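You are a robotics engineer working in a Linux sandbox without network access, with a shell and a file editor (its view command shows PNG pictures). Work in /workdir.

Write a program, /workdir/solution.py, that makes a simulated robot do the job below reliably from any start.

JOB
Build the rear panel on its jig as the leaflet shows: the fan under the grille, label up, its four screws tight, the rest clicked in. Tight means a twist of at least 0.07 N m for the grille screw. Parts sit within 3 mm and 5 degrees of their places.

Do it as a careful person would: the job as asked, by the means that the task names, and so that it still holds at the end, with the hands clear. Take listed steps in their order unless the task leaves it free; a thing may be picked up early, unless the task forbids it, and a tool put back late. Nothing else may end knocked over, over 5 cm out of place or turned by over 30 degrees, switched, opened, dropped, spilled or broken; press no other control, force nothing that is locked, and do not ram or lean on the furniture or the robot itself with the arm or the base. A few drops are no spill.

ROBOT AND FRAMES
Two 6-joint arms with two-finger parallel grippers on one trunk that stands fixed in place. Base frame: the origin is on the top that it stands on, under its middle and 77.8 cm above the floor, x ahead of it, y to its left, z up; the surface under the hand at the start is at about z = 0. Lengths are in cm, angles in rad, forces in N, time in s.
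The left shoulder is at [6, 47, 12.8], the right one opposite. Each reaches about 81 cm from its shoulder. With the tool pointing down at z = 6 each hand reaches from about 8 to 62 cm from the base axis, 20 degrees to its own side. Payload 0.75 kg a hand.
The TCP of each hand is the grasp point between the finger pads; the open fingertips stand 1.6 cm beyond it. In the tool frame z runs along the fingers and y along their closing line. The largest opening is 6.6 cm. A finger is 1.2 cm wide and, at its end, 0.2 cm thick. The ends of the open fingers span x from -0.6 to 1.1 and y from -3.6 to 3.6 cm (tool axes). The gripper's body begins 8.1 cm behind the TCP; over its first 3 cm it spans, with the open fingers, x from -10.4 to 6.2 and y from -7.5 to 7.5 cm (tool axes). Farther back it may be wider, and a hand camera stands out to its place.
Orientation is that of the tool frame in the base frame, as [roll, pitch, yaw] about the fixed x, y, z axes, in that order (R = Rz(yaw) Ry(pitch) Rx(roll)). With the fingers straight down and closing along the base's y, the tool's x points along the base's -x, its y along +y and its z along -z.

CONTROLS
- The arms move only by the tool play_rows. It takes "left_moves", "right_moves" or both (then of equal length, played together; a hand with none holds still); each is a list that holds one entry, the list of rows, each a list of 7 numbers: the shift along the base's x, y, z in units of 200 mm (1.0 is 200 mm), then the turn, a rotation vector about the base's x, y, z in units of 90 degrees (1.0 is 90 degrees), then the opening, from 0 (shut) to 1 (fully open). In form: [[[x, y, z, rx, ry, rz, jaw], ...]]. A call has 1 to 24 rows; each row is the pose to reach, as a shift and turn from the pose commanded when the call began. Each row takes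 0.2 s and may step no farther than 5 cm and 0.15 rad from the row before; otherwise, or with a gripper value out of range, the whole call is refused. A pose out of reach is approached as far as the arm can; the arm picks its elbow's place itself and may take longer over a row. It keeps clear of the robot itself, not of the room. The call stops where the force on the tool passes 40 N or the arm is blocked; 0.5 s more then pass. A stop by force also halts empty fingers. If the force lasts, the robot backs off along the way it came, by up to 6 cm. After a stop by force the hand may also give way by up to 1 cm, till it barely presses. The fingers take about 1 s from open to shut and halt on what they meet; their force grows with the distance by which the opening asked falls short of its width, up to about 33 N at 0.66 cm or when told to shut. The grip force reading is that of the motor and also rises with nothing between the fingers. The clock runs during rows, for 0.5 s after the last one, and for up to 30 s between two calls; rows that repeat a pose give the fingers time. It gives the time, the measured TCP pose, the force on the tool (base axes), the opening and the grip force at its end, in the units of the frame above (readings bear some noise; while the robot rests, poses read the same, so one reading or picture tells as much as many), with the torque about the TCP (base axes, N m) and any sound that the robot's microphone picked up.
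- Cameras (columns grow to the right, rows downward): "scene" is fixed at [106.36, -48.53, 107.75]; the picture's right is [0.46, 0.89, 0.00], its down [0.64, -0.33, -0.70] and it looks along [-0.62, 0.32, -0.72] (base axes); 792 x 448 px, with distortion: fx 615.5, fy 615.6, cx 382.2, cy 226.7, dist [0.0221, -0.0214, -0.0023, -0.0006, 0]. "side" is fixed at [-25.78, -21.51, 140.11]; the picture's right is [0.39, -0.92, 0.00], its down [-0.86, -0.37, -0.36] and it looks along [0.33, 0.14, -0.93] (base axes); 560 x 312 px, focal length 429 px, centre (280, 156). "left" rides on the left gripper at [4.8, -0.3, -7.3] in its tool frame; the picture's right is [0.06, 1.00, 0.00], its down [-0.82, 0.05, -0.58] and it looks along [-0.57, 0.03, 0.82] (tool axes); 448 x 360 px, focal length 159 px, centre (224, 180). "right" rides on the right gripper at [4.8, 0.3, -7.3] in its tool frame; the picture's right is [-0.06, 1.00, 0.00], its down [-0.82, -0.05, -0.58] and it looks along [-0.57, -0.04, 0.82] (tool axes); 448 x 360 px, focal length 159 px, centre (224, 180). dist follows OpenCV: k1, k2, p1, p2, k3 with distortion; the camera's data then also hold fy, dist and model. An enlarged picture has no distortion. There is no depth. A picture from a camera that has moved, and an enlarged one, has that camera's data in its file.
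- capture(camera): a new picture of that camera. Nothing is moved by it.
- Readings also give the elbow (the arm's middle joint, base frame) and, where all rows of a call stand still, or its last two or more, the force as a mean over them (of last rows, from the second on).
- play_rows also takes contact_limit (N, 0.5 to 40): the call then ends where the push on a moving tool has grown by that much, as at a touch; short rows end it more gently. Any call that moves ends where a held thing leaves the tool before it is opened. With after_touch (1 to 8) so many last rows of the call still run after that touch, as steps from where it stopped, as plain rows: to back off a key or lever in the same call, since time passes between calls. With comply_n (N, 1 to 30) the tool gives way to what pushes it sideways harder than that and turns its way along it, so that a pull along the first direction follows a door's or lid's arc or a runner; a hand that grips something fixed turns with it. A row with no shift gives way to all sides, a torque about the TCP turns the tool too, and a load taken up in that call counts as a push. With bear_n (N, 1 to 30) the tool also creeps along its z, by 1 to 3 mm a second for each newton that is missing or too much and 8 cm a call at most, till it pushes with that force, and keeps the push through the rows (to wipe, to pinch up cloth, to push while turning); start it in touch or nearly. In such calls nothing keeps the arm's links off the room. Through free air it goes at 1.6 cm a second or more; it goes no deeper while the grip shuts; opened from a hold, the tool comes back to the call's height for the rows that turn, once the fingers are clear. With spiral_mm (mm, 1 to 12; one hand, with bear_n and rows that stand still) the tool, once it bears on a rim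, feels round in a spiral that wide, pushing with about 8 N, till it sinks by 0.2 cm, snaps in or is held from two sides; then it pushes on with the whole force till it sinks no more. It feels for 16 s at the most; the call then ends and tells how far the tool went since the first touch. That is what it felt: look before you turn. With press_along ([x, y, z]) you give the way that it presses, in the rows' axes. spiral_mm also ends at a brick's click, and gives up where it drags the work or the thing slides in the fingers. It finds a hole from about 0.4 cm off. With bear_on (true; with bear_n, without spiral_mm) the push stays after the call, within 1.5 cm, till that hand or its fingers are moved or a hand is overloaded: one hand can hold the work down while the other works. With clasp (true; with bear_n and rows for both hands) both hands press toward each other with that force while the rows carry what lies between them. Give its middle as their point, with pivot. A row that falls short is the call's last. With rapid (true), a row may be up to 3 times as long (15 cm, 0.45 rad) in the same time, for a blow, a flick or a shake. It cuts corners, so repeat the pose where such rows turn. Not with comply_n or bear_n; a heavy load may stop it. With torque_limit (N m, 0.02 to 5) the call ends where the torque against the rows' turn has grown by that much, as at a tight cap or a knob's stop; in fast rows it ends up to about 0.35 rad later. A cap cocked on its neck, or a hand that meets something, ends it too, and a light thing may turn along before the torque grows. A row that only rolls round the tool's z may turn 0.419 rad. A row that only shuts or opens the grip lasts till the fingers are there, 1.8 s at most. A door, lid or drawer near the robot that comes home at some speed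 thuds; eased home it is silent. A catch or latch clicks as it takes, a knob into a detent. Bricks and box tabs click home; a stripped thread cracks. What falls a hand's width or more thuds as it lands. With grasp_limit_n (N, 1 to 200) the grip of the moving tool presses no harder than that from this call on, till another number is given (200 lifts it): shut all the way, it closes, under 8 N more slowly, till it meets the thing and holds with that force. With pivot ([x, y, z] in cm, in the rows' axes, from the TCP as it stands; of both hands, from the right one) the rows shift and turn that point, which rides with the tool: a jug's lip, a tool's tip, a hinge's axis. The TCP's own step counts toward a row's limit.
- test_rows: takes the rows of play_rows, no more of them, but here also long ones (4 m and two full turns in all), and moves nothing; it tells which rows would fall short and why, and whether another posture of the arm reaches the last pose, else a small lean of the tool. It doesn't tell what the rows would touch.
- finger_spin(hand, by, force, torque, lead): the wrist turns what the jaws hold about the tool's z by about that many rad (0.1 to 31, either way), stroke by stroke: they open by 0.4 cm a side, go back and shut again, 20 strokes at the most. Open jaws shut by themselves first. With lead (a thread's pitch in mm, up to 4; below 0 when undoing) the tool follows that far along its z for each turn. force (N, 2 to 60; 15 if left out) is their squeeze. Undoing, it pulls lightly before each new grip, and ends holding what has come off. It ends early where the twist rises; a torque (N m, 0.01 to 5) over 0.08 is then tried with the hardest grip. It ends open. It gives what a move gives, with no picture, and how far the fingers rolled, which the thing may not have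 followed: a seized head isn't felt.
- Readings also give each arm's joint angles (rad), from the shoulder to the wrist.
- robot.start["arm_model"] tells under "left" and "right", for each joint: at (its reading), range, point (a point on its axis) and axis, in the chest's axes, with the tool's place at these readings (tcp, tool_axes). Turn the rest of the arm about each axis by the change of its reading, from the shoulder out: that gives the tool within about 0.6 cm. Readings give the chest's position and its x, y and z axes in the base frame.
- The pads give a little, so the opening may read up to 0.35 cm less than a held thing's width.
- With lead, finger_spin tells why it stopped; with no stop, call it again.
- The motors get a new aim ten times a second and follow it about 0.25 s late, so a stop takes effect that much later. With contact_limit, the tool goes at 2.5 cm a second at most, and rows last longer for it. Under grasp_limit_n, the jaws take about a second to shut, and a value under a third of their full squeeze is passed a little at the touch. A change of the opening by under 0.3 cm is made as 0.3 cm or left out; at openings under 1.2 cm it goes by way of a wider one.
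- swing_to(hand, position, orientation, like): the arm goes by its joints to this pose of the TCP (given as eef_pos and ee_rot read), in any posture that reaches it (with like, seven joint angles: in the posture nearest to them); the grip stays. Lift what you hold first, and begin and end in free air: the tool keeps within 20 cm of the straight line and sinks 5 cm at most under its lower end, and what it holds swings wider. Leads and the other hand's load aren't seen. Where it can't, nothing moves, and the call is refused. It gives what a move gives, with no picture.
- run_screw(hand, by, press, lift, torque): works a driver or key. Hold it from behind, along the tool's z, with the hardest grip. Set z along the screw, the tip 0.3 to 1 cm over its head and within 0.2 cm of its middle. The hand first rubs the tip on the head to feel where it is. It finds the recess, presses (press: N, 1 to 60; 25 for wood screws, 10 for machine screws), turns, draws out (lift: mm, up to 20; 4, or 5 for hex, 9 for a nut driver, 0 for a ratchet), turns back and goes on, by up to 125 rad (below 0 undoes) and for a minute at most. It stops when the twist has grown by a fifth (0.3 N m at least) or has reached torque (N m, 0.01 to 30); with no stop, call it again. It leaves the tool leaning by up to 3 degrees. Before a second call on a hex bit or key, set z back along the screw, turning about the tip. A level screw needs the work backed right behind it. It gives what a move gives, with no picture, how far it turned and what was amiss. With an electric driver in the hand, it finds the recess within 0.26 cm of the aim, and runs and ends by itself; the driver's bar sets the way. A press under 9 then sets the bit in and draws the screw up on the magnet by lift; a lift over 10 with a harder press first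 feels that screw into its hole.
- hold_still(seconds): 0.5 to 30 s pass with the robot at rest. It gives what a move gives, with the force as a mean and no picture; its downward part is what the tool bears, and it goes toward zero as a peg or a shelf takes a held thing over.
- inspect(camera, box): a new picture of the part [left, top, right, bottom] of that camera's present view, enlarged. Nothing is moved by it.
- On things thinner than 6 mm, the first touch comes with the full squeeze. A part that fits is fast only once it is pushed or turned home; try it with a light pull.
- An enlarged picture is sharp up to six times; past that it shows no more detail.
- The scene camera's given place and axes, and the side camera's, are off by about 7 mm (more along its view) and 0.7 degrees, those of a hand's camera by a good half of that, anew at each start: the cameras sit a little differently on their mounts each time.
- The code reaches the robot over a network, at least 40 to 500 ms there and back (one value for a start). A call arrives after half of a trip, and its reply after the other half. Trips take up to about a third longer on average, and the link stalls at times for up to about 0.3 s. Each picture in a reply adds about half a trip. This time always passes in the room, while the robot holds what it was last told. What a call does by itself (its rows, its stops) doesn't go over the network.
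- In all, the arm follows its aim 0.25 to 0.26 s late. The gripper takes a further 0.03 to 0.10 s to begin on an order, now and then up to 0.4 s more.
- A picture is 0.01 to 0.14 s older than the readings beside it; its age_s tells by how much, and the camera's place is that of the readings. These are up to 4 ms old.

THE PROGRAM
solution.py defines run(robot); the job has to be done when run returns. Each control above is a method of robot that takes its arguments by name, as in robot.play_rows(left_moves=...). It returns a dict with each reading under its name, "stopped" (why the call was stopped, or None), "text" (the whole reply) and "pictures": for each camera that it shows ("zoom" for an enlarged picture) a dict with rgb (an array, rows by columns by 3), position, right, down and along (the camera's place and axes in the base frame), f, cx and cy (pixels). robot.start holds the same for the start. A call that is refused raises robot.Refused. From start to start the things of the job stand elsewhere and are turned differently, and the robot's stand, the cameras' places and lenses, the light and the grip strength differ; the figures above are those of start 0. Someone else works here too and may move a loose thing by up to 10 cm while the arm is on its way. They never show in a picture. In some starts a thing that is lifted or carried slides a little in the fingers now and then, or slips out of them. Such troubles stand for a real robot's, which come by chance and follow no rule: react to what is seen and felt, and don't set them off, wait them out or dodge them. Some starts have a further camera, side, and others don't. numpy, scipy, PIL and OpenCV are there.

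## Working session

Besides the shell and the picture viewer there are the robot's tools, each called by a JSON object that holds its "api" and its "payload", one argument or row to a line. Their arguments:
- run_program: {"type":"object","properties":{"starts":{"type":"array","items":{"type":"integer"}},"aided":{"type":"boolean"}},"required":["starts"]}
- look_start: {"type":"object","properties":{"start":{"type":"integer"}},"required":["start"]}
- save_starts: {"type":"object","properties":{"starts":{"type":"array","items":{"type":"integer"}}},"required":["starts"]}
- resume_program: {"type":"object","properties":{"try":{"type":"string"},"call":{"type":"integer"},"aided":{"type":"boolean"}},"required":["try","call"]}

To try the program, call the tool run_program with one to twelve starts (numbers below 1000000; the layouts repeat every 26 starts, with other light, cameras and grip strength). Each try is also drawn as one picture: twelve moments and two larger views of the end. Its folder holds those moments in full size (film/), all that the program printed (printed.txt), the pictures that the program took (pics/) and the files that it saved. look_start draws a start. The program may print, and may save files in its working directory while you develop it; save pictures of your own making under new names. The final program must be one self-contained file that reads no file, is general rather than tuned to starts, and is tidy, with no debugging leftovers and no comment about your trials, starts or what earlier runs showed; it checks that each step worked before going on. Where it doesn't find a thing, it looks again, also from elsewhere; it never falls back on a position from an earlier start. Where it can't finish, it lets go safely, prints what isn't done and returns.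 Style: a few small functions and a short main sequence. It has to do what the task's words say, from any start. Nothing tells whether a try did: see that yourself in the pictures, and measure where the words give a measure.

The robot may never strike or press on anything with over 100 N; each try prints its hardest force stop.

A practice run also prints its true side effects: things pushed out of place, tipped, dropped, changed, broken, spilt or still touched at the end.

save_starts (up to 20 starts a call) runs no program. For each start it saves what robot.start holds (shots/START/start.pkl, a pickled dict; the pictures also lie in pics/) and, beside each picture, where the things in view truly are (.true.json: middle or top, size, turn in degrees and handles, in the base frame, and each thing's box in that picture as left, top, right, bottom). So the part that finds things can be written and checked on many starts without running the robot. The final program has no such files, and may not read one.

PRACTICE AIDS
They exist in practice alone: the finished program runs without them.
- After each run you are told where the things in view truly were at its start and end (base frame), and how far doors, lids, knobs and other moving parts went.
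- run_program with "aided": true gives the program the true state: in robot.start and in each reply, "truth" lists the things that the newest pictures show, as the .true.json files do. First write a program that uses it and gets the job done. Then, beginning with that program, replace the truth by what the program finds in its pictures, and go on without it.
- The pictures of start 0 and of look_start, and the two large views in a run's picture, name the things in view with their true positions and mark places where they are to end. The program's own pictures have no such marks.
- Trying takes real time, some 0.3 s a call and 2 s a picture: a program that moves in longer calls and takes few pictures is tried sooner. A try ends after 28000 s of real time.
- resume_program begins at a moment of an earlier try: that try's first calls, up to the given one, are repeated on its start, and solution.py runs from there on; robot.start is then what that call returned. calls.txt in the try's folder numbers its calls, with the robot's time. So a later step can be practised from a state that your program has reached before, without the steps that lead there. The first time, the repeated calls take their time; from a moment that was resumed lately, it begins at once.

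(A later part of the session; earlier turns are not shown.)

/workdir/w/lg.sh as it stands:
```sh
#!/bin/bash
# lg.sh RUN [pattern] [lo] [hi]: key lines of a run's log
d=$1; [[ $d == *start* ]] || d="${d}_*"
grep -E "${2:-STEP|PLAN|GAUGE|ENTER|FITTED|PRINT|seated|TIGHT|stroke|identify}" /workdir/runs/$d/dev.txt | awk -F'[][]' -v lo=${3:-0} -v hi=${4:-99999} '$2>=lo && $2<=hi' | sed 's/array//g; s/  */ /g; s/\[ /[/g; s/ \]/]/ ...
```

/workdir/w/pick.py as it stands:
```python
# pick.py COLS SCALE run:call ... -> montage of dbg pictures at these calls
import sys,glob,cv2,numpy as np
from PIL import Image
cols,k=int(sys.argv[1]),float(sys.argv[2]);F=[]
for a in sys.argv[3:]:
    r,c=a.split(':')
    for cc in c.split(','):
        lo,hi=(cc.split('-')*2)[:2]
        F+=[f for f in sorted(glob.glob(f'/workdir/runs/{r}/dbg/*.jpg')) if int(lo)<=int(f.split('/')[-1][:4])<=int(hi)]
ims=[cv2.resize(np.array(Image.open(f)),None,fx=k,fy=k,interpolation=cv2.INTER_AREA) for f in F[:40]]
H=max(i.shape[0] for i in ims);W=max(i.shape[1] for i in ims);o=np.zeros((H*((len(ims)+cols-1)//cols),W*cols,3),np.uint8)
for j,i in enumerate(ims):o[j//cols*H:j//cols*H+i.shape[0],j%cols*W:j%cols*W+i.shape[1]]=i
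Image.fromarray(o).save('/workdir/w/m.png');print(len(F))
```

{"api": "run_program", "payload": {
  "starts": [62,65,72,73,74,75,76,77,78,79,80,81],
  "aided": true
}}

```text
start 62: the program ran to its end; ended at 2770 s after 1570 calls; force stops 0; side effects: none; picture: runs/081_start62/film.png
truly, at the start (base frame, cm): exhaust fan middle [9.2, 9.7, 1.3], turned -4.0 degrees; rear panel middle [43.2, 6.9, 0.8], turned -91.0 degrees; grille screw middle [33.7, -6.0, 0.4], turned 163.0 degrees; grille screw middle [24.7, -37.5, 0.4], turned -147.0 degrees; grille screw middle [22.3, -3.3, 1.4], turned -142.0 degrees; grille screw middle [4.3, -34.5, 0.4], turned 136.0 degrees; power inlet middle [23.6, 35.0, 1.3], turned 88.0 degrees; snap-in rocker middle [18.2, 22.6, 0.8], turned -137.0 degrees; port blank middle [30.7, 27.1, 0.9], turned -73.0 degrees; grommet middle [4.9, -8.6, 0.7], turned 150.0 degrees; grommet middle [15.7, -13.6, 0.7], turned 123.0 degrees; slot blank middle [44.9, 38.4, 0.9], turned -176.0 degrees; slot blank middle [12.9, -0.5, 0.9], turned 152.0 degrees; slot blank middle [22.2, 49.4, 0.9], turned 151.0 degrees; slot blank middle [3.1, 30.9, 0.9], turned 103.0 degrees; cross screwdriver middle [34.5, -28.6, 10.1], turned -90.0 degrees
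truly, at the end (base frame, cm): exhaust fan middle [25.8, 6.0, 2.3], turned -90.0 degrees; rear panel middle [25.8, -2.0, 4.3], turned -90.0 degrees; power inlet middle [23.8, 12.0, 3.1], turned -90.0 degrees; snap-in rocker middle [27.9, 12.0, 3.4], turned -90.0 degrees; port blank middle [23.7, -4.2, 4.0], turned -90.0 degrees; grommet middle [28.2, -6.4, 3.7], turned -159.0 degrees; grommet middle [28.2, -2.0, 3.7], turned 18.0 degrees; slot blank middle [25.8, -15.0, 4.0], turned 90.0 degrees; slot blank middle [25.8, -10.9, 4.0], turned 90.0 degrees; slot blank middle [25.8, -17.0, 4.0], turned -90.0 degrees; slot blank middle [25.8, -13.0, 4.0], turned 90.0 degrees; electric cross screwdriver middle [34.4, -37.3, 15.9], turned -90.0 degrees; way bar (green end pushed in: it drives in; red: o middle [33.9, -37.3, 10.8], slid to 0.5 (shut -0.5, open 0.5); cross screwdriver middle [34.5, -28.6, 10.1], turned -90.0 degrees
truly, parts that move: way bar (green end pushed in: it drives in; red: o slides from -5 (shut) to 5 (open) mm: 5 at the start, 5 to 5 on the way, 5 at the end; exhaust fan rotor turns from 0 (shut) to 360 (open) degrees: 0 at the start, -0.2 to 0.8 on the way, 0.5 at the end; electric cross screwdriver shaft turns from 0 (shut) to 360 (open) degrees: 0 at the start, 0 to 0 on the way, 0 at the end
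[394] fit screw 4: the screw is not where it was
[1570] The rear panel is built.
[1570] real 1519 s, 1570 calls

start 65: the program ran to its end; ended at 2635 s after 1377 calls; force stops 0; side effects: none; picture: runs/081_start65/film.png
truly, at the start (base frame, cm): exhaust fan middle [17.9, 14.6, 1.3], turned 96.0 degrees; rear panel middle [36.7, -8.7, 0.8], turned -90.0 degrees; grille screw middle [22.8, -34.0, 0.4], turned -61.0 degrees; grille screw middle [24.4, -21.7, 1.4], turned 9.0 degrees; grille screw middle [11.9, -14.9, 0.4], turned 10.0 degrees; grille screw middle [10.6, -21.1, 0.4], turned 86.0 degrees; power inlet middle [16.0, 32.7, 1.3], turned -161.0 degrees; snap-in rocker middle [35.0, 21.8, 0.8], turned 63.0 degrees; port blank middle [49.4, 26.2, 0.9], turned 103.0 degrees; grommet middle [5.2, -10.3, 0.7], turned 31.0 degrees; grommet middle [21.1, -27.8, 0.7], turned 143.0 degrees; slot blank middle [8.8, -1.3, 0.9], turned -13.0 degrees; slot blank middle [27.7, 19.6, 0.9], turned -33.0 degrees; slot blank middle [5.7, 18.0, 0.9], turned -78.0 degrees; slot blank middle [37.6, 14.8, 0.9], turned 77.0 degrees; rear panel leaflet middle [55.4, -8.1, 13.3], turned -95.0 degrees
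truly, at the end (base frame, cm): exhaust fan middle [20.8, 1.0, 2.3], turned -90.0 degrees; rear panel middle [20.8, -7.0, 4.3], turned -90.0 degrees; grille screw middle [23.3, 3.5, 3.4], turned 119.0 degrees; grille screw middle [23.3, -1.5, 3.4], turned 121.0 degrees; power inlet middle [18.8, 7.0, 3.1], turned -91.0 degrees; snap-in rocker middle [22.9, 7.0, 3.4], turned -90.0 degrees; port blank middle [18.7, -9.2, 4.0], turned 90.0 degrees; grommet middle [23.2, -7.0, 3.7], turned 65.0 degrees; grommet middle [23.2, -11.4, 3.7], turned -14.0 degrees; slot blank middle [20.8, -15.9, 4.0], turned -90.0 degrees; slot blank middle [20.8, -20.0, 4.0], turned 90.0 degrees; slot blank middle [20.8, -22.0, 4.0], turned 90.0 degrees; slot blank middle [20.8, -18.0, 4.0], turned 90.0 degrees; electric cross screwdriver middle [29.4, -42.3, 15.9], turned -90.0 degrees; way bar (green end pushed in: it drives in; red: o middle [28.9, -42.3, 10.8], slid to 0.5 (shut -0.5, open 0.5); cross screwdriver middle [29.5, -33.6, 10.1], turned -90.0 degrees
truly, parts that move: exhaust fan rotor turns from 0 (shut) to 360 (open) degrees: 1.7 at the start, 0.8 to 1.8 on the way, 1 at the end; electric cross screwdriver shaft turns from 0 (shut) to 360 (open) degrees: 0 at the start, 0 to 0 on the way, 0 at the end; way bar (green end pushed in: it drives in; red: o slides from -5 (shut) to 5 (open) mm: 5 at the start, 5 to 5 on the way, 5 at the end
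[1377] The rear panel is built.
[1377] real 1431 s, 1377 calls

start 72: the program ran to its end; ended at 382 s after 181 calls; force stops 0; side effects: rp panel is still touched; picture: runs/081_start72/film.png
truly, at the start (base frame, cm): exhaust fan middle [6.6, 13.7, 1.3], turned 81.0 degrees; rear panel middle [40.9, -3.4, 0.8], turned 95.0 degrees; grille screw middle [12.6, -33.4, 0.4], turned -117.0 degrees; grille screw middle [17.0, -16.5, 0.4], turned 34.0 degrees; grille screw middle [25.1, -26.5, 0.4], turned -130.0 degrees; grille screw middle [16.8, -20.0, 0.4], turned -60.0 degrees; power inlet middle [48.2, 31.5, 1.3], turned -106.0 degrees; snap-in rocker middle [23.7, 32.7, 0.8], turned -87.0 degrees; port blank middle [41.7, 25.1, 0.9], turned -78.0 degrees; grommet middle [5.0, -24.6, 0.7], turned -65.0 degrees; grommet middle [13.9, -3.9, 0.7], turned 107.0 degrees; slot blank middle [31.2, 24.7, 0.9], turned 97.0 degrees; slot blank middle [22.9, 23.6, 0.9], turned 20.0 degrees; slot blank middle [30.9, 33.6, 0.9], turned -15.0 degrees; slot blank middle [37.9, 44.7, 0.9], turned -133.0 degrees; cross screwdriver middle [34.5, -28.6, 10.1], turned -90.0 degrees
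truly, at the end (base frame, cm): exhaust fan middle [25.8, 6.0, 2.3], turned -90.0 degrees; rear panel middle [40.3, -4.1, 3.2], turned 95.0 degrees; grille screw middle [12.6, -33.4, 0.4], turned -117.0 degrees; grille screw middle [17.0, -16.5, 0.4], turned 34.0 degrees; grille screw middle [25.1, -26.5, 0.4], turned -130.0 degrees; grille screw middle [16.8, -20.0, 0.4], turned -60.0 degrees; power inlet middle [48.2, 31.5, 1.3], turned -106.0 degrees; snap-in rocker middle [23.7, 32.7, 0.8], turned -87.0 degrees; port blank middle [41.7, 25.1, 0.9], turned -78.0 degrees; grommet middle [5.0, -24.6, 0.7], turned -65.0 degrees; grommet middle [13.9, -3.9, 0.7], turned 107.0 degrees; slot blank middle [31.2, 24.7, 0.9], turned 97.0 degrees; slot blank middle [22.9, 23.6, 0.9], turned 20.0 degrees; slot blank middle [30.9, 33.6, 0.9], turned -15.0 degrees; slot blank middle [37.9, 44.7, 0.9], turned -133.0 degrees; exhaust fan rotor middle [25.8, 6.0, 2.2], turned to -0.0 degrees (shut 0.0, open 360.0)
truly, parts that move: exhaust fan rotor turns from 0 (shut) to 360 (open) degrees: 0 at the start, 0 to 0 on the way, -0 at the end
[180] fit panel 1: the panel sits askew in the fingers
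[181] fit panel 1: the panel cannot be put down as it is held
[181] fit panel 1: the panel cannot be put down as it is held
[181] fit panel 1: the panel cannot be put down as it is held
[181] fit panel 1: the panel cannot be put down as it is held
[181] fit panel 1: the panel cannot be put down as it is held
[181] fit panel 1: the panel cannot be put down as it is held
[181] fit panel 1: the panel cannot be put down as it is held
[181] enough
[181] real 217 s, 181 calls

start 73: the program ran to its end; ended at 2470 s after 1482 calls; force stops 0; side effects: none; picture: runs/081_start73/film.png
truly, at the start (base frame, cm): exhaust fan middle [5.0, 20.2, 1.3], turned 155.0 degrees; rear panel middle [39.0, -4.6, 0.8], turned -90.0 degrees; grille screw middle [14.8, -4.3, 0.4], turned 78.0 degrees; grille screw middle [27.1, 6.4, 1.4], turned -65.0 degrees; power inlet middle [14.2, 15.7, 1.3], turned 157.0 degrees; snap-in rocker middle [37.4, 20.3, 0.8], turned 156.0 degrees; port blank middle [34.5, 40.3, 0.9], turned 164.0 degrees; grommet middle [6.1, -25.0, 0.7], turned 126.0 degrees; grommet middle [15.3, -14.6, 0.7], turned -28.0 degrees; slot blank middle [13.1, 5.0, 0.9], turned -51.0 degrees; slot blank middle [59.6, 26.3, 0.9], turned -99.0 degrees; slot blank middle [22.4, 27.2, 0.9], turned -97.0 degrees; slot blank middle [49.2, 21.0, 0.9], turned 92.0 degrees; cross screwdriver middle [34.5, -28.6, 10.1], turned -90.0 degrees; electric cross screwdriver middle [34.4, -37.3, 15.9], turned -90.0 degrees; way bar (green end pushed in: it drives in; red: o middle [33.9, -37.3, 10.8], slid to 0.5 (shut -0.5, open 0.5)
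truly, at the end (base frame, cm): exhaust fan middle [25.8, 6.0, 2.3], turned -90.0 degrees; rear panel middle [25.8, -2.0, 4.3], turned -90.0 degrees; power inlet middle [23.8, 12.0, 3.1], turned -90.0 degrees; snap-in rocker middle [27.9, 12.0, 3.4], turned -90.0 degrees; port blank middle [23.7, -4.2, 4.0], turned 90.0 degrees; grommet middle [28.2, -6.4, 3.7], turned 87.0 degrees; grommet middle [28.2, -2.0, 3.7], turned -96.0 degrees; slot blank middle [25.8, -10.9, 4.0], turned -90.0 degrees; slot blank middle [25.8, -17.0, 4.0], turned 90.0 degrees; slot blank middle [25.8, -13.0, 4.0], turned 90.0 degrees; slot blank middle [25.8, -15.0, 4.0], turned -90.0 degrees; electric cross screwdriver middle [34.4, -37.3, 15.9], turned -90.0 degrees; way bar (green end pushed in: it drives in; red: o middle [33.9, -37.3, 10.8], slid to 0.5 (shut -0.5, open 0.5); cross screwdriver middle [34.5, -28.6, 10.1], turned -90.0 degrees
truly, parts that move: way bar (green end pushed in: it drives in; red: o slides from -5 (shut) to 5 (open) mm: 5 at the start, 5 to 5 on the way, 5 at the end; exhaust fan rotor turns from 0 (shut) to 360 (open) degrees: 0 at the start, -2.2 to 0.2 on the way, -2.1 at the end
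[1482] The rear panel is built.
[1482] real 1406 s, 1482 calls

start 74: the program ran to its end; ended at 2846 s after 1546 calls; force stops 0; side effects: none; picture: runs/081_start74/film.png
truly, at the start (base frame, cm): exhaust fan middle [1.8, 13.5, 1.3], turned -61.0 degrees; rear panel middle [42.3, 0.4, 0.8], turned -91.0 degrees; grille screw middle [27.7, -14.0, 1.4], turned -113.0 degrees; grille screw middle [20.8, 3.3, 1.4], turned -83.0 degrees; power inlet middle [32.0, 25.0, 1.3], turned 46.0 degrees; snap-in rocker middle [12.1, 2.2, 0.8], turned -33.0 degrees; port blank middle [15.8, 21.9, 0.9], turned -112.0 degrees; grommet middle [44.6, -20.3, 0.7], turned -84.0 degrees; grommet middle [22.0, -40.5, 0.7], turned 10.0 degrees; slot blank middle [36.9, 25.8, 0.9], turned -178.0 degrees; slot blank middle [49.0, 23.2, 0.9], turned 71.0 degrees; slot blank middle [38.7, 33.0, 0.9], turned -81.0 degrees; slot blank middle [18.4, 37.3, 0.9], turned -85.0 degrees; cross screwdriver middle [34.5, -28.6, 10.1], turned -90.0 degrees; electric cross screwdriver middle [34.4, -37.3, 15.9], turned -90.0 degrees; rear panel leaflet middle [61.4, -1.9, 13.3], turned -88.0 degrees
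truly, at the end (base frame, cm): exhaust fan middle [25.8, 6.0, 2.3], turned -90.0 degrees; rear panel middle [25.8, -2.0, 4.3], turned -90.0 degrees; power inlet middle [23.8, 12.0, 3.1], turned -90.0 degrees; snap-in rocker middle [27.9, 12.0, 3.4], turned -90.0 degrees; port blank middle [23.7, -4.2, 4.0], turned -90.0 degrees; grommet middle [28.2, -2.0, 3.7], turned 15.0 degrees; grommet middle [28.2, -6.4, 3.7], turned -5.0 degrees; slot blank middle [25.8, -10.9, 4.0], turned 90.0 degrees; slot blank middle [25.8, -13.0, 4.0], turned 90.0 degrees; slot blank middle [25.8, -15.0, 4.0], turned 90.0 degrees; slot blank middle [25.8, -17.0, 4.0], turned 90.0 degrees; electric cross screwdriver middle [34.4, -37.3, 15.9], turned -90.0 degrees; way bar (green end pushed in: it drives in; red: o middle [33.9, -37.3, 10.8], slid to 0.5 (shut -0.5, open 0.5); cross screwdriver middle [34.5, -28.6, 10.1], turned -90.0 degrees
truly, parts that move: electric cross screwdriver shaft turns from 0 (shut) to 360 (open) degrees: 0 at the start, 0 to 0 on the way, 0 at the end; exhaust fan rotor turns from 0 (shut) to 360 (open) degrees: 0 at the start, -0.3 to 0.7 on the way, 0.5 at the end; way bar (green end pushed in: it drives in; red: o slides from -5 (shut) to 5 (open) mm: 5 at the start, 5 to 5 on the way, 5 at the end
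[160] clear the jig: the screw is not where it was
[237] fit panel 1: the panel is not where it was
[1546] The rear panel is built.
[1546] real 1507 s, 1546 calls

start 75: the program ran to its end; ended at 2187 s after 1267 calls; force stops 0; side effects: none; picture: runs/081_start75/film.png
truly, at the start (base frame, cm): exhaust fan middle [37.7, 26.1, 1.3], turned -156.0 degrees; rear panel middle [41.6, -0.2, 0.8], turned -95.0 degrees; grille screw middle [40.5, -21.6, 0.4], turned -56.0 degrees; grille screw middle [6.1, -11.3, 0.4], turned 6.0 degrees; grille screw middle [16.9, -35.1, 0.4], turned 99.0 degrees; grille screw middle [22.5, -5.7, 1.4], turned 24.0 degrees; power inlet middle [7.2, 10.2, 1.3], turned -160.0 degrees; snap-in rocker middle [1.5, 35.5, 0.8], turned 5.0 degrees; port blank middle [49.8, 31.8, 0.9], turned 161.0 degrees; grommet middle [6.3, -4.3, 0.7], turned 175.0 degrees; grommet middle [9.6, -25.1, 0.7], turned 179.0 degrees; slot blank middle [40.7, 42.6, 0.9], turned -85.0 degrees; slot blank middle [22.7, 45.4, 0.9], turned -76.0 degrees; slot blank middle [2.2, 25.2, 0.9], turned -66.0 degrees; slot blank middle [15.4, 24.6, 0.9], turned 47.0 degrees; electric cross screwdriver middle [34.4, -37.3, 15.9], turned -90.0 degrees
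truly, at the end (base frame, cm): exhaust fan middle [25.8, 6.0, 2.3], turned -90.0 degrees; rear panel middle [25.8, -2.0, 4.3], turned -90.0 degrees; power inlet middle [23.8, 12.0, 3.1], turned -90.0 degrees; snap-in rocker middle [27.9, 12.0, 3.4], turned -90.0 degrees; port blank middle [23.7, -4.2, 4.0], turned 90.0 degrees; grommet middle [28.2, -2.0, 3.7], turned -31.0 degrees; grommet middle [28.2, -6.4, 3.7], turned 128.0 degrees; slot blank middle [25.8, -15.0, 4.0], turned 90.0 degrees; slot blank middle [25.8, -17.0, 4.0], turned 90.0 degrees; slot blank middle [25.8, -12.9, 4.0], turned -90.0 degrees; slot blank middle [25.8, -10.9, 4.0], turned 89.0 degrees; electric cross screwdriver middle [34.4, -37.3, 15.9], turned -90.0 degrees; way bar (green end pushed in: it drives in; red: o middle [33.9, -37.3, 10.8], slid to 0.5 (shut -0.5, open 0.5); cross screwdriver middle [34.5, -28.6, 10.1], turned -90.0 degrees
truly, parts that move: exhaust fan rotor turns from 0 (shut) to 360 (open) degrees: 0 at the start, -2.5 to 0 on the way, -1.8 at the end; way bar (green end pushed in: it drives in; red: o slides from -5 (shut) to 5 (open) mm: 5 at the start, 5 to 5 on the way, 5 at the end
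[1060] fit slot blank 1: the slot blank is not where it was
[1267] The rear panel is built.
[1267] real 1288 s, 1267 calls

start 76: the program ran to its end; ended at 2495 s after 1491 calls; force stops 1, the hardest at 40 N; side effects: none; picture: runs/081_start76/film.png
truly, at the start (base frame, cm): exhaust fan middle [7.6, -16.0, 1.3], turned -73.0 degrees; rear panel middle [35.9, -5.0, 0.8], turned -85.0 degrees; grille screw middle [18.6, -8.5, 1.4], turned -87.0 degrees; grille screw middle [20.0, -2.9, 1.4], turned -177.0 degrees; grille screw middle [18.9, -12.6, 1.4], turned 16.0 degrees; grille screw middle [1.5, -31.6, 0.4], turned -144.0 degrees; power inlet middle [14.5, 16.6, 1.3], turned -177.0 degrees; snap-in rocker middle [1.9, 31.7, 0.8], turned -62.0 degrees; port blank middle [45.2, 20.6, 0.9], turned 124.0 degrees; grommet middle [21.5, -39.7, 0.7], turned -54.0 degrees; grommet middle [-2.0, -26.9, 0.7], turned -57.0 degrees; slot blank middle [35.4, 42.7, 0.9], turned -77.0 degrees; slot blank middle [19.1, 25.4, 0.9], turned -155.0 degrees; slot blank middle [17.9, 39.5, 0.9], turned 165.0 degrees; slot blank middle [35.2, 28.0, 0.9], turned 83.0 degrees; cross screwdriver middle [29.5, -33.6, 10.1], turned -90.0 degrees
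truly, at the end (base frame, cm): exhaust fan middle [20.8, 1.0, 2.3], turned -90.0 degrees; rear panel middle [20.8, -7.0, 4.3], turned -90.0 degrees; power inlet middle [18.8, 7.0, 3.1], turned -90.0 degrees; snap-in rocker middle [22.9, 7.0, 3.4], turned -90.0 degrees; port blank middle [18.7, -9.2, 4.0], turned -90.0 degrees; grommet middle [23.2, -11.4, 3.7], turned -96.0 degrees; grommet middle [23.2, -7.0, 3.7], turned -126.0 degrees; slot blank middle [20.8, -22.0, 4.0], turned 90.0 degrees; slot blank middle [20.8, -15.9, 4.0], turned 90.0 degrees; slot blank middle [20.8, -20.0, 4.0], turned -90.0 degrees; slot blank middle [20.8, -18.0, 4.0], turned -90.0 degrees; electric cross screwdriver middle [29.4, -42.3, 15.9], turned -90.0 degrees; way bar (green end pushed in: it drives in; red: o middle [28.9, -42.3, 10.8], slid to 0.5 (shut -0.5, open 0.5); cross screwdriver middle [29.5, -33.6, 10.1], turned -90.0 degrees
truly, parts that move: exhaust fan rotor turns from 0 (shut) to 360 (open) degrees: 0 at the start, -2.3 to 0.3 on the way, -2.3 at the end; way bar (green end pushed in: it drives in; red: o slides from -5 (shut) to 5 (open) mm: 5 at the start, 5 to 5 on the way, 5 at the end
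[1165] fit grommet 2: the right hand does not get to its place
[1491] The rear panel is built.
[1491] real 1455 s, 1491 calls

start 77: the program ran to its end; ended at 2294 s after 1374 calls; force stops 0; side effects: none; picture: runs/081_start77/film.png
truly, at the start (base frame, cm): exhaust fan middle [5.5, 15.8, 1.3], turned 112.0 degrees; rear panel middle [36.5, 2.1, 0.8], turned -94.0 degrees; grille screw middle [18.9, 1.2, 1.4], turned -75.0 degrees; grille screw middle [8.8, -21.3, 0.4], turned 39.0 degrees; power inlet middle [23.4, 33.7, 1.3], turned 138.0 degrees; snap-in rocker middle [19.6, 27.8, 0.8], turned 132.0 degrees; port blank middle [32.8, 31.4, 0.9], turned 96.0 degrees; grommet middle [14.4, -34.2, 0.7], turned 122.0 degrees; grommet middle [9.8, 8.0, 0.7], turned -145.0 degrees; slot blank middle [3.6, 31.8, 0.9], turned -80.0 degrees; slot blank middle [43.7, 35.4, 0.9], turned -95.0 degrees; slot blank middle [43.1, 44.7, 0.9], turned -176.0 degrees; slot blank middle [22.8, 40.8, 0.9], turned -147.0 degrees; cross screwdriver middle [29.5, -23.6, 10.1], turned -90.0 degrees; electric cross screwdriver middle [29.4, -32.3, 15.9], turned -90.0 degrees; rear panel leaflet middle [57.1, -0.4, 13.3], turned -87.0 degrees
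truly, at the end (base frame, cm): exhaust fan middle [20.8, 11.0, 2.3], turned -90.0 degrees; rear panel middle [20.8, 3.0, 4.3], turned -90.0 degrees; power inlet middle [18.8, 17.0, 3.1], turned -91.0 degrees; snap-in rocker middle [22.9, 17.0, 3.4], turned -90.0 degrees; port blank middle [18.7, 0.8, 4.0], turned 90.0 degrees; grommet middle [23.2, -1.4, 3.7], turned 70.0 degrees; grommet middle [23.2, 3.0, 3.7], turned -95.0 degrees; slot blank middle [20.8, -5.9, 4.0], turned -90.0 degrees; slot blank middle [20.8, -10.0, 4.0], turned 90.0 degrees; slot blank middle [20.8, -12.0, 4.0], turned -90.0 degrees; slot blank middle [20.8, -8.0, 4.0], turned 90.0 degrees; electric cross screwdriver middle [29.4, -32.3, 15.9], turned -90.0 degrees; way bar (green end pushed in: it drives in; red: o middle [28.9, -32.3, 10.8], slid to 0.5 (shut -0.5, open 0.5); cross screwdriver middle [29.5, -23.6, 10.1], turned -90.0 degrees; divider middle [19.0, -81.5, 4.4], turned -90.0 degrees
truly, parts that move: way bar (green end pushed in: it drives in; red: o slides from -5 (shut) to 5 (open) mm: 5 at the start, 5 to 5 on the way, 5 at the end; electric cross screwdriver shaft turns from 0 (shut) to 360 (open) degrees: 0 at the start, 0 to 0 on the way, 0 at the end; exhaust fan rotor turns from 0 (shut) to 360 (open) degrees: 0 at the start, -0.2 to 1.1 on the way, 1.1 at the end
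[1374] The rear panel is built.
[1374] real 1313 s, 1374 calls

start 78: the program ran to its end; ended at 2282 s after 1291 calls; force stops 0; side effects: none; picture: runs/081_start78/film.png
truly, at the start (base frame, cm): exhaust fan middle [15.1, -4.4, 1.3], turned -85.0 degrees; rear panel middle [40.4, 1.8, 0.8], turned -90.0 degrees; grille screw middle [32.8, -8.6, 0.7], turned 41.0 degrees; grille screw middle [26.7, -5.8, 1.4], turned -34.0 degrees; grille screw middle [36.3, -19.0, 0.4], turned 0.0 degrees; power inlet middle [33.5, 45.3, 1.3], turned 176.0 degrees; snap-in rocker middle [25.5, 34.8, 0.8], turned -49.0 degrees; port blank middle [33.0, 25.5, 0.9], turned -155.0 degrees; grommet middle [22.8, -46.9, 0.7], turned 113.0 degrees; grommet middle [14.6, -30.0, 0.7], turned 161.0 degrees; slot blank middle [49.0, 23.5, 0.9], turned -67.0 degrees; slot blank middle [40.6, 37.5, 0.9], turned 177.0 degrees; slot blank middle [21.9, 27.4, 0.9], turned -115.0 degrees; slot blank middle [17.6, 15.4, 0.9], turned -177.0 degrees; cross screwdriver middle [34.5, -28.6, 10.1], turned -90.0 degrees; electric cross screwdriver middle [34.4, -37.3, 15.9], turned -90.0 degrees
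truly, at the end (base frame, cm): exhaust fan middle [25.8, 6.0, 2.3], turned -90.0 degrees; rear panel middle [25.8, -2.0, 4.3], turned -90.0 degrees; power inlet middle [23.8, 12.0, 3.1], turned -90.0 degrees; snap-in rocker middle [27.9, 12.0, 3.4], turned -90.0 degrees; port blank middle [23.7, -4.2, 4.0], turned 90.0 degrees; grommet middle [28.2, -6.4, 3.7], turned 142.0 degrees; grommet middle [28.2, -2.0, 3.7], turned 88.0 degrees; slot blank middle [25.8, -15.0, 4.0], turned 90.0 degrees; slot blank middle [25.8, -17.0, 4.0], turned 90.0 degrees; slot blank middle [25.8, -13.0, 4.0], turned 90.0 degrees; slot blank middle [25.8, -10.9, 4.0], turned -90.0 degrees; electric cross screwdriver middle [34.4, -37.3, 15.9], turned -90.0 degrees; way bar (green end pushed in: it drives in; red: o middle [33.9, -37.3, 10.8], slid to 0.5 (shut -0.5, open 0.5); cross screwdriver middle [34.5, -28.6, 10.1], turned -90.0 degrees
truly, parts that move: way bar (green end pushed in: it drives in; red: o slides from -5 (shut) to 5 (open) mm: 5 at the start, 5 to 5 on the way, 5 at the end; exhaust fan rotor turns from 0 (shut) to 360 (open) degrees: 0 at the start, -3.6 to 0.3 on the way, -3.5 at the end; electric cross screwdriver shaft turns from 0 (shut) to 360 (open) degrees: 0 at the start, 0 to 0 on the way, 0 at the end
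[230] fit screw 1: the screw is not where it was
[873] fit rocker 1: the rocker is not where it was
[1291] The rear panel is built.
[1291] real 1369 s, 1291 calls

start 79: the program ran to its end; ended at 2500 s after 1447 calls; force stops 8, the hardest at 42 N; side effects: none; picture: runs/081_start79/film.png
truly, at the start (base frame, cm): exhaust fan middle [8.3, 15.4, 1.3], turned -27.0 degrees; rear panel middle [42.3, 10.1, 0.8], turned -86.0 degrees; grille screw middle [11.7, -6.6, 0.4], turned -133.0 degrees; grille screw middle [15.2, -9.6, 0.4], turned -131.0 degrees; grille screw middle [4.7, -21.3, 0.4], turned -16.0 degrees; grille screw middle [31.7, 5.1, 1.4], turned -175.0 degrees; power inlet middle [29.9, 48.1, 1.3], turned -120.0 degrees; snap-in rocker middle [6.3, 32.8, 0.8], turned 10.0 degrees; port blank middle [45.8, 38.3, 0.9], turned -70.0 degrees; grommet middle [12.2, -15.3, 0.7], turned 167.0 degrees; grommet middle [25.5, -29.4, 0.7], turned 157.0 degrees; slot blank middle [37.4, 34.0, 0.9], turned -176.0 degrees; slot blank middle [21.8, 52.3, 0.9], turned 44.0 degrees; slot blank middle [43.6, 56.5, 0.9], turned 78.0 degrees; slot blank middle [17.7, 31.5, 0.9], turned 57.0 degrees; electric cross screwdriver middle [34.4, -27.3, 15.9], turned -90.0 degrees
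truly, at the end (base frame, cm): exhaust fan middle [25.8, 16.0, 2.3], turned -90.0 degrees; rear panel middle [25.8, 8.0, 4.3], turned -90.0 degrees; grille screw middle [28.3, 13.5, 3.4], turned 74.0 degrees; grille screw middle [23.3, 18.5, 3.4], turned 107.0 degrees; power inlet middle [23.8, 22.0, 3.1], turned -90.0 degrees; snap-in rocker middle [27.9, 22.0, 3.4], turned -90.0 degrees; port blank middle [23.7, 5.8, 4.0], turned -90.0 degrees; grommet middle [28.2, 8.0, 3.7], turned -47.0 degrees; grommet middle [28.2, 3.6, 3.7], turned -175.0 degrees; slot blank middle [25.8, -2.9, 4.0], turned -90.0 degrees; slot blank middle [25.8, -5.0, 4.0], turned -90.0 degrees; slot blank middle [25.8, -7.0, 4.0], turned -90.0 degrees; slot blank middle [25.8, -0.9, 4.0], turned 90.0 degrees; electric cross screwdriver middle [34.4, -27.3, 15.9], turned -90.0 degrees; way bar (green end pushed in: it drives in; red: o middle [33.9, -27.3, 10.8], slid to 0.5 (shut -0.5, open 0.5); cross screwdriver middle [34.5, -18.6, 10.1], turned -90.0 degrees
truly, parts that move: exhaust fan rotor turns from 0 (shut) to 360 (open) degrees: 0 at the start, -1.5 to 0.3 on the way, -1.5 at the end; way bar (green end pushed in: it drives in; red: o slides from -5 (shut) to 5 (open) mm: 5 at the start, 5 to 5 on the way, 5 at the end; electric cross screwdriver shaft turns from 0 (shut) to 360 (open) degrees: 0 at the start, 0 to 0 on the way, 0 at the end
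[445] fit screw 2: the screw does not go in
[462] clear the jig: the screw is not where it was
[1447] The rear panel is built.
[1447] real 1541 s, 1447 calls

start 80: the program ran to its end; ended at 2442 s after 1270 calls; force stops 0; side effects: none; picture: runs/081_start80/film.png
truly, at the start (base frame, cm): exhaust fan middle [10.2, -1.2, 1.3], turned -179.0 degrees; rear panel middle [41.4, -1.6, 0.8], turned -87.0 degrees; grille screw middle [28.4, -8.6, 1.4], turned 108.0 degrees; grille screw middle [0.2, -12.2, 0.4], turned 9.0 degrees; grille screw middle [16.2, -6.5, 0.4], turned 153.0 degrees; grille screw middle [26.9, -4.4, 1.4], turned -161.0 degrees; power inlet middle [10.0, 11.9, 1.3], turned 58.0 degrees; snap-in rocker middle [24.8, 33.8, 0.8], turned 32.0 degrees; port blank middle [53.3, 27.6, 0.9], turned 126.0 degrees; grommet middle [15.5, -12.5, 0.7], turned -99.0 degrees; grommet middle [13.9, -29.7, 0.7], turned 71.0 degrees; slot blank middle [31.3, 27.4, 0.9], turned -28.0 degrees; slot blank middle [39.0, 25.4, 0.9], turned -149.0 degrees; slot blank middle [14.8, 18.6, 0.9], turned 4.0 degrees; slot blank middle [20.5, 26.6, 0.9], turned 14.0 degrees; cross screwdriver middle [34.5, -28.6, 10.1], turned -90.0 degrees
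truly, at the end (base frame, cm): exhaust fan middle [25.8, 6.0, 2.3], turned -90.0 degrees; rear panel middle [25.8, -2.0, 4.3], turned -90.0 degrees; grille screw middle [23.3, 3.5, 3.4], turned -143.0 degrees; grille screw middle [28.3, 8.5, 3.4], turned 39.0 degrees; grille screw middle [23.3, 8.5, 3.4], turned 119.0 degrees; power inlet middle [23.8, 12.0, 3.1], turned -90.0 degrees; snap-in rocker middle [27.9, 12.0, 3.4], turned -90.0 degrees; port blank middle [23.7, -4.2, 4.0], turned 90.0 degrees; grommet middle [28.2, -2.0, 3.7], turned -140.0 degrees; grommet middle [28.2, -6.4, 3.7], turned 68.0 degrees; slot blank middle [25.8, -17.0, 4.0], turned -90.0 degrees; slot blank middle [25.8, -15.0, 4.0], turned 90.0 degrees; slot blank middle [25.8, -10.9, 4.0], turned -90.0 degrees; slot blank middle [25.8, -12.9, 4.0], turned -90.0 degrees; electric cross screwdriver middle [34.4, -37.3, 15.9], turned -90.0 degrees; way bar (green end pushed in: it drives in; red: o middle [33.9, -37.3, 10.8], slid to 0.5 (shut -0.5, open 0.5)
truly, parts that move: exhaust fan rotor turns from 0 (shut) to 360 (open) degrees: 0 at the start, 0 to 5.3 on the way, 5.3 at the end; electric cross screwdriver shaft turns from 0 (shut) to 360 (open) degrees: 0 at the start, 0 to 0 on the way, 0 at the end; way bar (green end pushed in: it drives in; red: o slides from -5 (shut) to 5 (open) mm: 5 at the start, 5 to 5 on the way, 5 at the end
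[1270] The rear panel is built.
[1270] real 1379 s, 1270 calls

start 81: the program ran to its end; ended at 2582 s after 1330 calls; force stops 0; side effects: none; picture: runs/081_start81/film.png
truly, at the start (base frame, cm): exhaust fan middle [22.2, 39.6, 1.3], turned 93.0 degrees; rear panel middle [41.8, 6.5, 0.8], turned 97.0 degrees; grille screw middle [25.7, -15.0, 0.4], turned -159.0 degrees; grille screw middle [28.2, -6.0, 1.4], turned -106.0 degrees; power inlet middle [32.0, 48.8, 1.3], turned 50.0 degrees; snap-in rocker middle [20.8, 31.4, 0.8], turned -99.0 degrees; port blank middle [25.6, 58.1, 0.9], turned -132.0 degrees; grommet middle [4.3, -6.8, 0.7], turned 54.0 degrees; grommet middle [12.5, -25.4, 0.7], turned -145.0 degrees; slot blank middle [46.6, 33.4, 0.9], turned -95.0 degrees; slot blank middle [35.6, 30.1, 0.9], turned -179.0 degrees; slot blank middle [13.8, 17.3, 0.9], turned 131.0 degrees; slot blank middle [54.9, 39.2, 0.9], turned 83.0 degrees; cross screwdriver middle [34.5, -18.6, 10.1], turned -90.0 degrees; electric cross screwdriver middle [34.4, -27.3, 15.9], turned -90.0 degrees; way bar (green end pushed in: it drives in; red: o middle [33.9, -27.3, 10.8], slid to 0.5 (shut -0.5, open 0.5)
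truly, at the end (base frame, cm): exhaust fan middle [25.8, 16.0, 2.3], turned -90.0 degrees; rear panel middle [25.8, 8.0, 4.3], turned -90.0 degrees; power inlet middle [23.8, 22.0, 3.1], turned -90.0 degrees; snap-in rocker middle [27.9, 22.0, 3.4], turned -90.0 degrees; port blank middle [23.7, 5.8, 4.0], turned 90.0 degrees; grommet middle [28.2, 8.0, 3.7], turned -66.0 degrees; grommet middle [28.2, 3.6, 3.7], turned 112.0 degrees; slot blank middle [25.8, -4.9, 4.0], turned 90.0 degrees; slot blank middle [25.8, -2.9, 4.0], turned -90.0 degrees; slot blank middle [25.8, -0.9, 4.0], turned -90.0 degrees; slot blank middle [25.8, -7.0, 4.0], turned 90.0 degrees; electric cross screwdriver middle [34.4, -27.3, 15.9], turned -90.0 degrees; way bar (green end pushed in: it drives in; red: o middle [33.9, -27.3, 10.8], slid to 0.5 (shut -0.5, open 0.5); electric cross screwdriver shaft middle [34.5, -27.3, 5.5], turned to 0.0 degrees (shut 0.0, open 360.0); cross screwdriver middle [34.5, -18.6, 10.1], turned -90.0 degrees; divider middle [24.0, -76.5, 4.4], turned -90.0 degrees
truly, parts that move: way bar (green end pushed in: it drives in; red: o slides from -5 (shut) to 5 (open) mm: 5 at the start, 5 to 5 on the way, 5 at the end; exhaust fan rotor turns from 0 (shut) to 360 (open) degrees: 0 at the start, -1.8 to 0.1 on the way, -1 at the end; electric cross screwdriver shaft turns from 0 (shut) to 360 (open) degrees: 0 at the start, 0 to 0 on the way, 0 at the end
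[1086] fit grommet 1: the grommet does not click
[1330] The rear panel is built.
[1330] real 1427 s, 1330 calls
```

```bash
cd /workdir; W=190 w/lg.sh 081_start72 "PLAN|GAUGE|PRINT|fit panel share|play_rows" 166 181 | cut -c1-210; python w/pick.py 4 0.75 081_start72:100-181 >/dev/null; ls runs/081_start72/dbg | tail -5; python w/pick.py 3 0.9 081_start72:169-181; grep -n "force on\|stopped\|passed\|blocked" runs/081_start79/dev.txt | cut -c1-220 | head -12
```

```text
[166] left {'left': 3} t 355.8 [25.83, 5.32, 3.97] F [-1.1, -0.6, -0.4] w 6.61 0.1 
[167] left {'left': 4} t 357.3 [25.87, 5.31, 6.49] F [-0.3, 0.8, -4.2] w 6.61 0.0 
[168] PLAN panel right from [40.7 -3.3 0.8] to [25.7 -2. 3.5] z 1.00 final True lean 0 0 w 0.15 0.1 s
[169] left {'left': 19} t 362.6 [28.47, 47.4, 31.21] F [5.9, -0.6, 3.7] w 6.61 0.2 
[171] right {'right': 24} t 369.1 [36.06, -4.39, 4.75] F [3.2, 2.4, 5.2] w 1.25 0.0 
[172] fit panel share 0.88 moved [-0.05 0.02 0.08 -0.33 0.21 -0.38] at [40.68 -3.28 0.1]
[173] right {'right': 3} t 371.0 [35.91, -4.19, 3.51] F [1.4, 2.0, 3.1] w 1.25 0.1 
[174] right {'right': 3} t 372.3 [36.03, -4.27, 3.79] F [-6.5, -8.8, -1.2] w 1.25 0.0 
[175] right {'right': 5} t 374.1 [35.93, -4.28, 2.15] F [1.5, 3.4, 2.9] w 1.25 0.0 
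[176] right {'right': 3} t 375.4 [36.03, -4.15, 2.36] F [-5.0, -8.0, -0.4] w 1.25 0.0 
[177] right {'right': 3} t 376.7 [35.99, -4.19, 2.21] F [3.2, 4.1, 2.4] w 1.25 0.0 
[178] right {'right': 3} t 378.0 [36.02, -4.19, 2.18] F [-1.9, -2.0, 1.2] w 0.12 34.0 
[179] right {'right': 4} t 379.5 [35.75, -4.55, 3.41] F [1.2, 1.2, -7.1] w 0.12 33.5 
[180] fit panel share 0.90 moved [-0.04 0.01 -0.08 0.25 1.26 -0.54] at [40.32 -3.7 1.11]
[180] fit panel share 0.91 moved [-0.04 0.01 -0.07 0.19 1.46 -0.54] at [40.32 -3.7 1.12]
[180] PRINT fit panel 1: the panel sits askew in the fingers
[181] right {'right': 4} t 382.2 [35.56, -4.79, 4.93] F [0.6, -0.6, -7.2] w 0.12 32.9 
[181] PRINT fit panel 1: the panel cannot be put down as it is held
[181] PRINT fit panel 1: the panel cannot be put down as it is held
[181] PRINT fit panel 1: the panel cannot be put down as it is held
[181] PRINT fit panel 1: the panel cannot be put down as it is held
[181] PRINT fit panel 1: the panel cannot be put down as it is held
[181] PRINT fit panel 1: the panel cannot be put down as it is held
[181] PRINT fit panel 1: the panel cannot be put down as it is held
[181] PRINT enough
[181] PRINT real 217 s, 181 calls
0163_022_jig.jpg
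0168_023_fan.jpg
0172_024_panel.jpg
0180_025_panel.jpg
0180_026_panel.jpg
3
623:[369] play_rows left {'left_moves': 3} t 651.0 [26.15, 11.93, 5.23] F [-2.4, 2.0, 4.8] w 0.78 29.8 stopped in row 2 (left hand): the force on the tool passed its limit at 41 N (the readings are from after the stop); 
654:[386] play_rows left {'left_moves': 3} t 672.4 [26.16, 11.89, 5.23] F [-1.5, 0.6, 2.8] w 0.78 30.4 stopped in row 2 (left hand): the force on the tool passed its limit at 41 N (the readings are from after the stop); 
685:[403] play_rows left {'left_moves': 3} t 694.0 [26.13, 11.87, 5.22] F [-1.7, 3.1, 1.8] w 0.78 29.4 stopped in row 3 (left hand): the force on the tool passed its limit at 40 N (the readings are from after the stop); 
718:[421] play_rows left {'left_moves': 4} t 716.8 [26.08, 11.91, 5.14] F [-0.2, 3.0, 2.1] w 0.78 29.6 stopped in row 3 (left hand): the force on the tool passed its limit at 40 N (the readings are from after the stop); 
747:[437] play_rows left {'left_moves': 3} t 736.8 [26.0, 11.95, 5.57] F [-2.5, -0.8, 3.5] w 0.78 30.0 stopped in row 2 (left hand): the force on the tool passed its limit at 42 N (the readings are from after the stop); 
755:[442] play_rows left {'left_moves': 3} t 742.6 [25.98, 11.82, 5.5] F [0.3, 3.3, 0.4] w 0.78 29.9 stopped in row 3 (left hand): the force on the tool passed its limit at 40 N (the readings are from after the stop); th
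759:[444] play_rows left {'left_moves': 3} t 745.0 [25.96, 11.78, 5.48] F [0.6, 3.3, 0.5] w 0.78 30.1 stopped in row 3 (left hand): the force on the tool passed its limit at 40 N (the readings are from after the stop); t
1964:[1162] play_rows left {'left_moves': 3, 'bear_n': 10, 'spiral_mm': 4, 'press_along': [0, 0, -1]} t 2003.0 [27.89, 21.21, 5.49] F [-1.5, 1.7, 5.3] w 0.99 29.7 stopped in row 3 (left hand): it sank and bears again, or
2012:[1186] play_rows left {'left_moves': 3, 'bear_n': 10, 'spiral_mm': 4, 'press_along': [0, 0, -1]} t 2037.5 [24.17, 21.59, 5.22] F [1.5, -3.2, 4.3] w 2.99 29.6 stopped in row 3 (left hand): it sank and bears again, or
2140:[1254] play_rows right {'right_moves': 3, 'bear_n': 10, 'spiral_mm': 4, 'press_along': [0, 0, -1]} t 2166.1 [27.76, 8.04, 5.17] F [-1.3, -1.2, 4.2] w 2.14 30.3 stopped in row 3 (right hand): it sank and bears again,
2146:[1260] play_rows right {'right_moves': 3} t 2174.6 [27.74, 7.97, 5.07] F [-0.4, 1.3, 0.9] w 2.14 29.8 stopped in row 3 (right hand): the force on the tool passed its limit at 40 N (the readings are from after the st
2226:[1304] play_rows right {'right_moves': 3, 'bear_n': 10, 'spiral_mm': 4, 'press_along': [0, 0, -1]} t 2247.8 [27.6, 4.07, 5.25] F [-0.3, 1.8, 5.0] w 2.14 29.9 stopped in row 3 (right hand): it sank and bears again, o
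```

View /workdir/w/m.png

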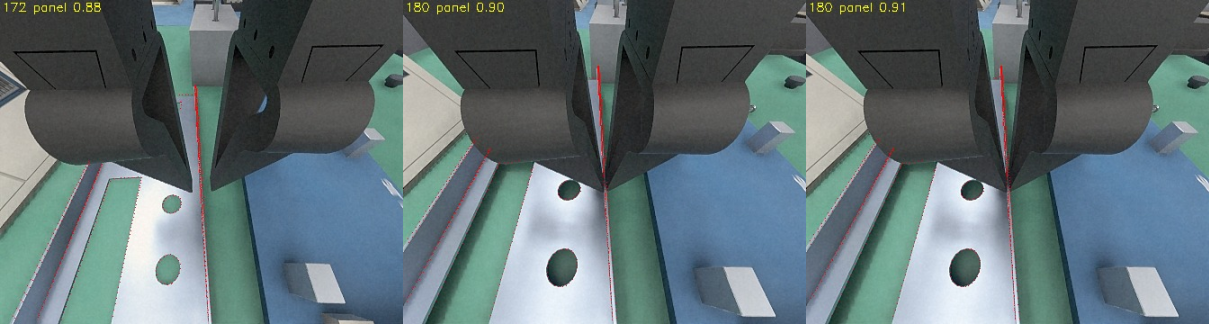

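```bash
cd /workdir && W=150 w/lg.sh 081_start79 "PLAN|GAUGE|ENTER|PRINT|SEATED|fit panel|RUMMAGE|FITTED|identify" 335 520 | cut -c1-160; python w/pick.py 6 0.55 081_start79:352-462
```

```text
[342] GAUGE screw change [0.31 0.11 1.23 0.7 -6.55 0.29] vs nominal [-1.06 0.06 -0.49 -0.73 25.75 0.59] w 0.78 depth 10.39
[343] ENTER stand_in False [0.43 -0.09 1.79 2.06 -8.43 -0.35] [-2.2, 7.7, 15.7] False
[345] GAUGE screw change [0.04 -0.01 0.38 -1.45 -2.44 -0.58] vs nominal [-1.42 0.04 -0.62 0.86 23.58 -0.49] w 0.78 depth 10.46
[356] GAUGE screw change [-0.05 -0.11 -0.21 1.76 1.47 -1.03] vs nominal [-1.21 -0.06 -0.55 0.08 24.73 1.62] w 0.78 depth 10.40
[357] fit panel share 0.61 moved [0.08 -0.02 -0.03 0.12 0.05 0.04] at [25.55 7.94 3.47]
[357] fit panel share 0.72 moved [-0.01 0.04 0. -0. 0. 0.] at [25.55 7.98 3.47]
[373] GAUGE screw change [0.01 -0.01 -0.04 -1.39 -0.32 -0.16] vs nominal [-1.18 -0.07 -0.52 1.24 24.67 0.76] w 0.78 depth 10.41
[390] GAUGE screw change [-0.01 -0.17 -0.15 -0.34 0.79 -1.8] vs nominal [-1.03 -0.23 -0.47 2.61 25.52 1.95] w 0.78 depth 10.37
[407] GAUGE screw change [-0.06 -0.01 -0.19 0.13 3.77 -0.02] vs nominal [-0.84 -0.23 -0.42 2.03 29.19 2.58] w 0.78 depth 10.35
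[424] GAUGE screw change [-0.05 -0.13 -0.3 0.29 6.16 -1.25] vs nominal [-0.54 -0.35 -0.33 1.89 35.17 4.54] w 0.78 depth 10.32
[441] GAUGE screw change [0.2 0.08 1.35 10.92 -9.4 1.8] vs nominal [-1.86 -0.33 -0.69 -5.49 23.79 9.98] w 0.78 depth 10.64
[443] ENTER stand_in False [0.22 -0.48 2.8 13.57 -9.84 -0.38] [1.0, -0.2, 16.1] False
[445] PRINT fit screw 2: the screw does not go in
[462] PRINT clear the jig: the screw is not where it was
[467] identify 0.83 ('screw', ([36.69, 17.71, 0.38]), ([0.67, -0.7 , 0.26])) area 2202
[467] PLAN screw left from [36.7 17.7 0.4] to [28. 13.5 3.2] z 1.00 final True lean 39 36 w 0.85 2.0 s
[483] GAUGE screw change [0.03 -0.02 0.1 -1.03 0.01 4.54] vs nominal [-0.09 -0.1 0.13 3.25 -0.96 -3.02] w 0.78 depth 9.98
[486] GAUGE screw change [-0.03 -0.01 0.01 -0.19 -0.15 -0.17] vs nominal [-0.07 -0.11 0.11 3.53 -1.08 -3.01] w 0.78 depth 9.94
[488] GAUGE screw change [0.02 -0.01 0. -0.31 -0.67 -0.17] vs nominal [-0.09 -0.12 0.12 3.96 -1.7 -3.13] w 0.78 depth 9.96
[489] fit panel share 0.40 moved [-0.02 -0. 0. 0.17 -0.09 0.] at [25.46 7.96 3.5]
[489] fit panel share 1.00 moved [0.01 0. 0. -0. 0. 0.] at [25.48 7.96 3.5]
[497] GAUGE screw change [-0.02 0.01 0.01 0.72 0.23 -0.01] vs nominal [-0.08 -0.1 0.1 3.36 -1.59 -2.69] w 0.78 depth 9.94
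[497] ENTER stand_in True [-0.13 0.07 0.1 1.14 0.16 0.02] [-0.1, 2.9, 2.4] False
[500] SEATED screw [-0.03 -0. -0.1 -1.01 -0.47 -0.03] ([28.2, 13.5, 3.8], 158.0, 0)
[500] FITTED screw [27.96 13.46 3.85] ([28.2, 13.5, 3.8], 158.0, 0)
[500] PLAN screw right from [14.8 -9.7 0.4] to [35.7 -8.6 0.2] z 0.26 final False lean 0 0 w 1.4 4.6 s
[518] GAUGE screw change [-0.18 -0.03 0.04 -6.25 2.36 1.41] vs nominal [-0.04 0.15 -0.2 -6.35 2.13 -1.17] w 1.33 depth 9.10
10
```

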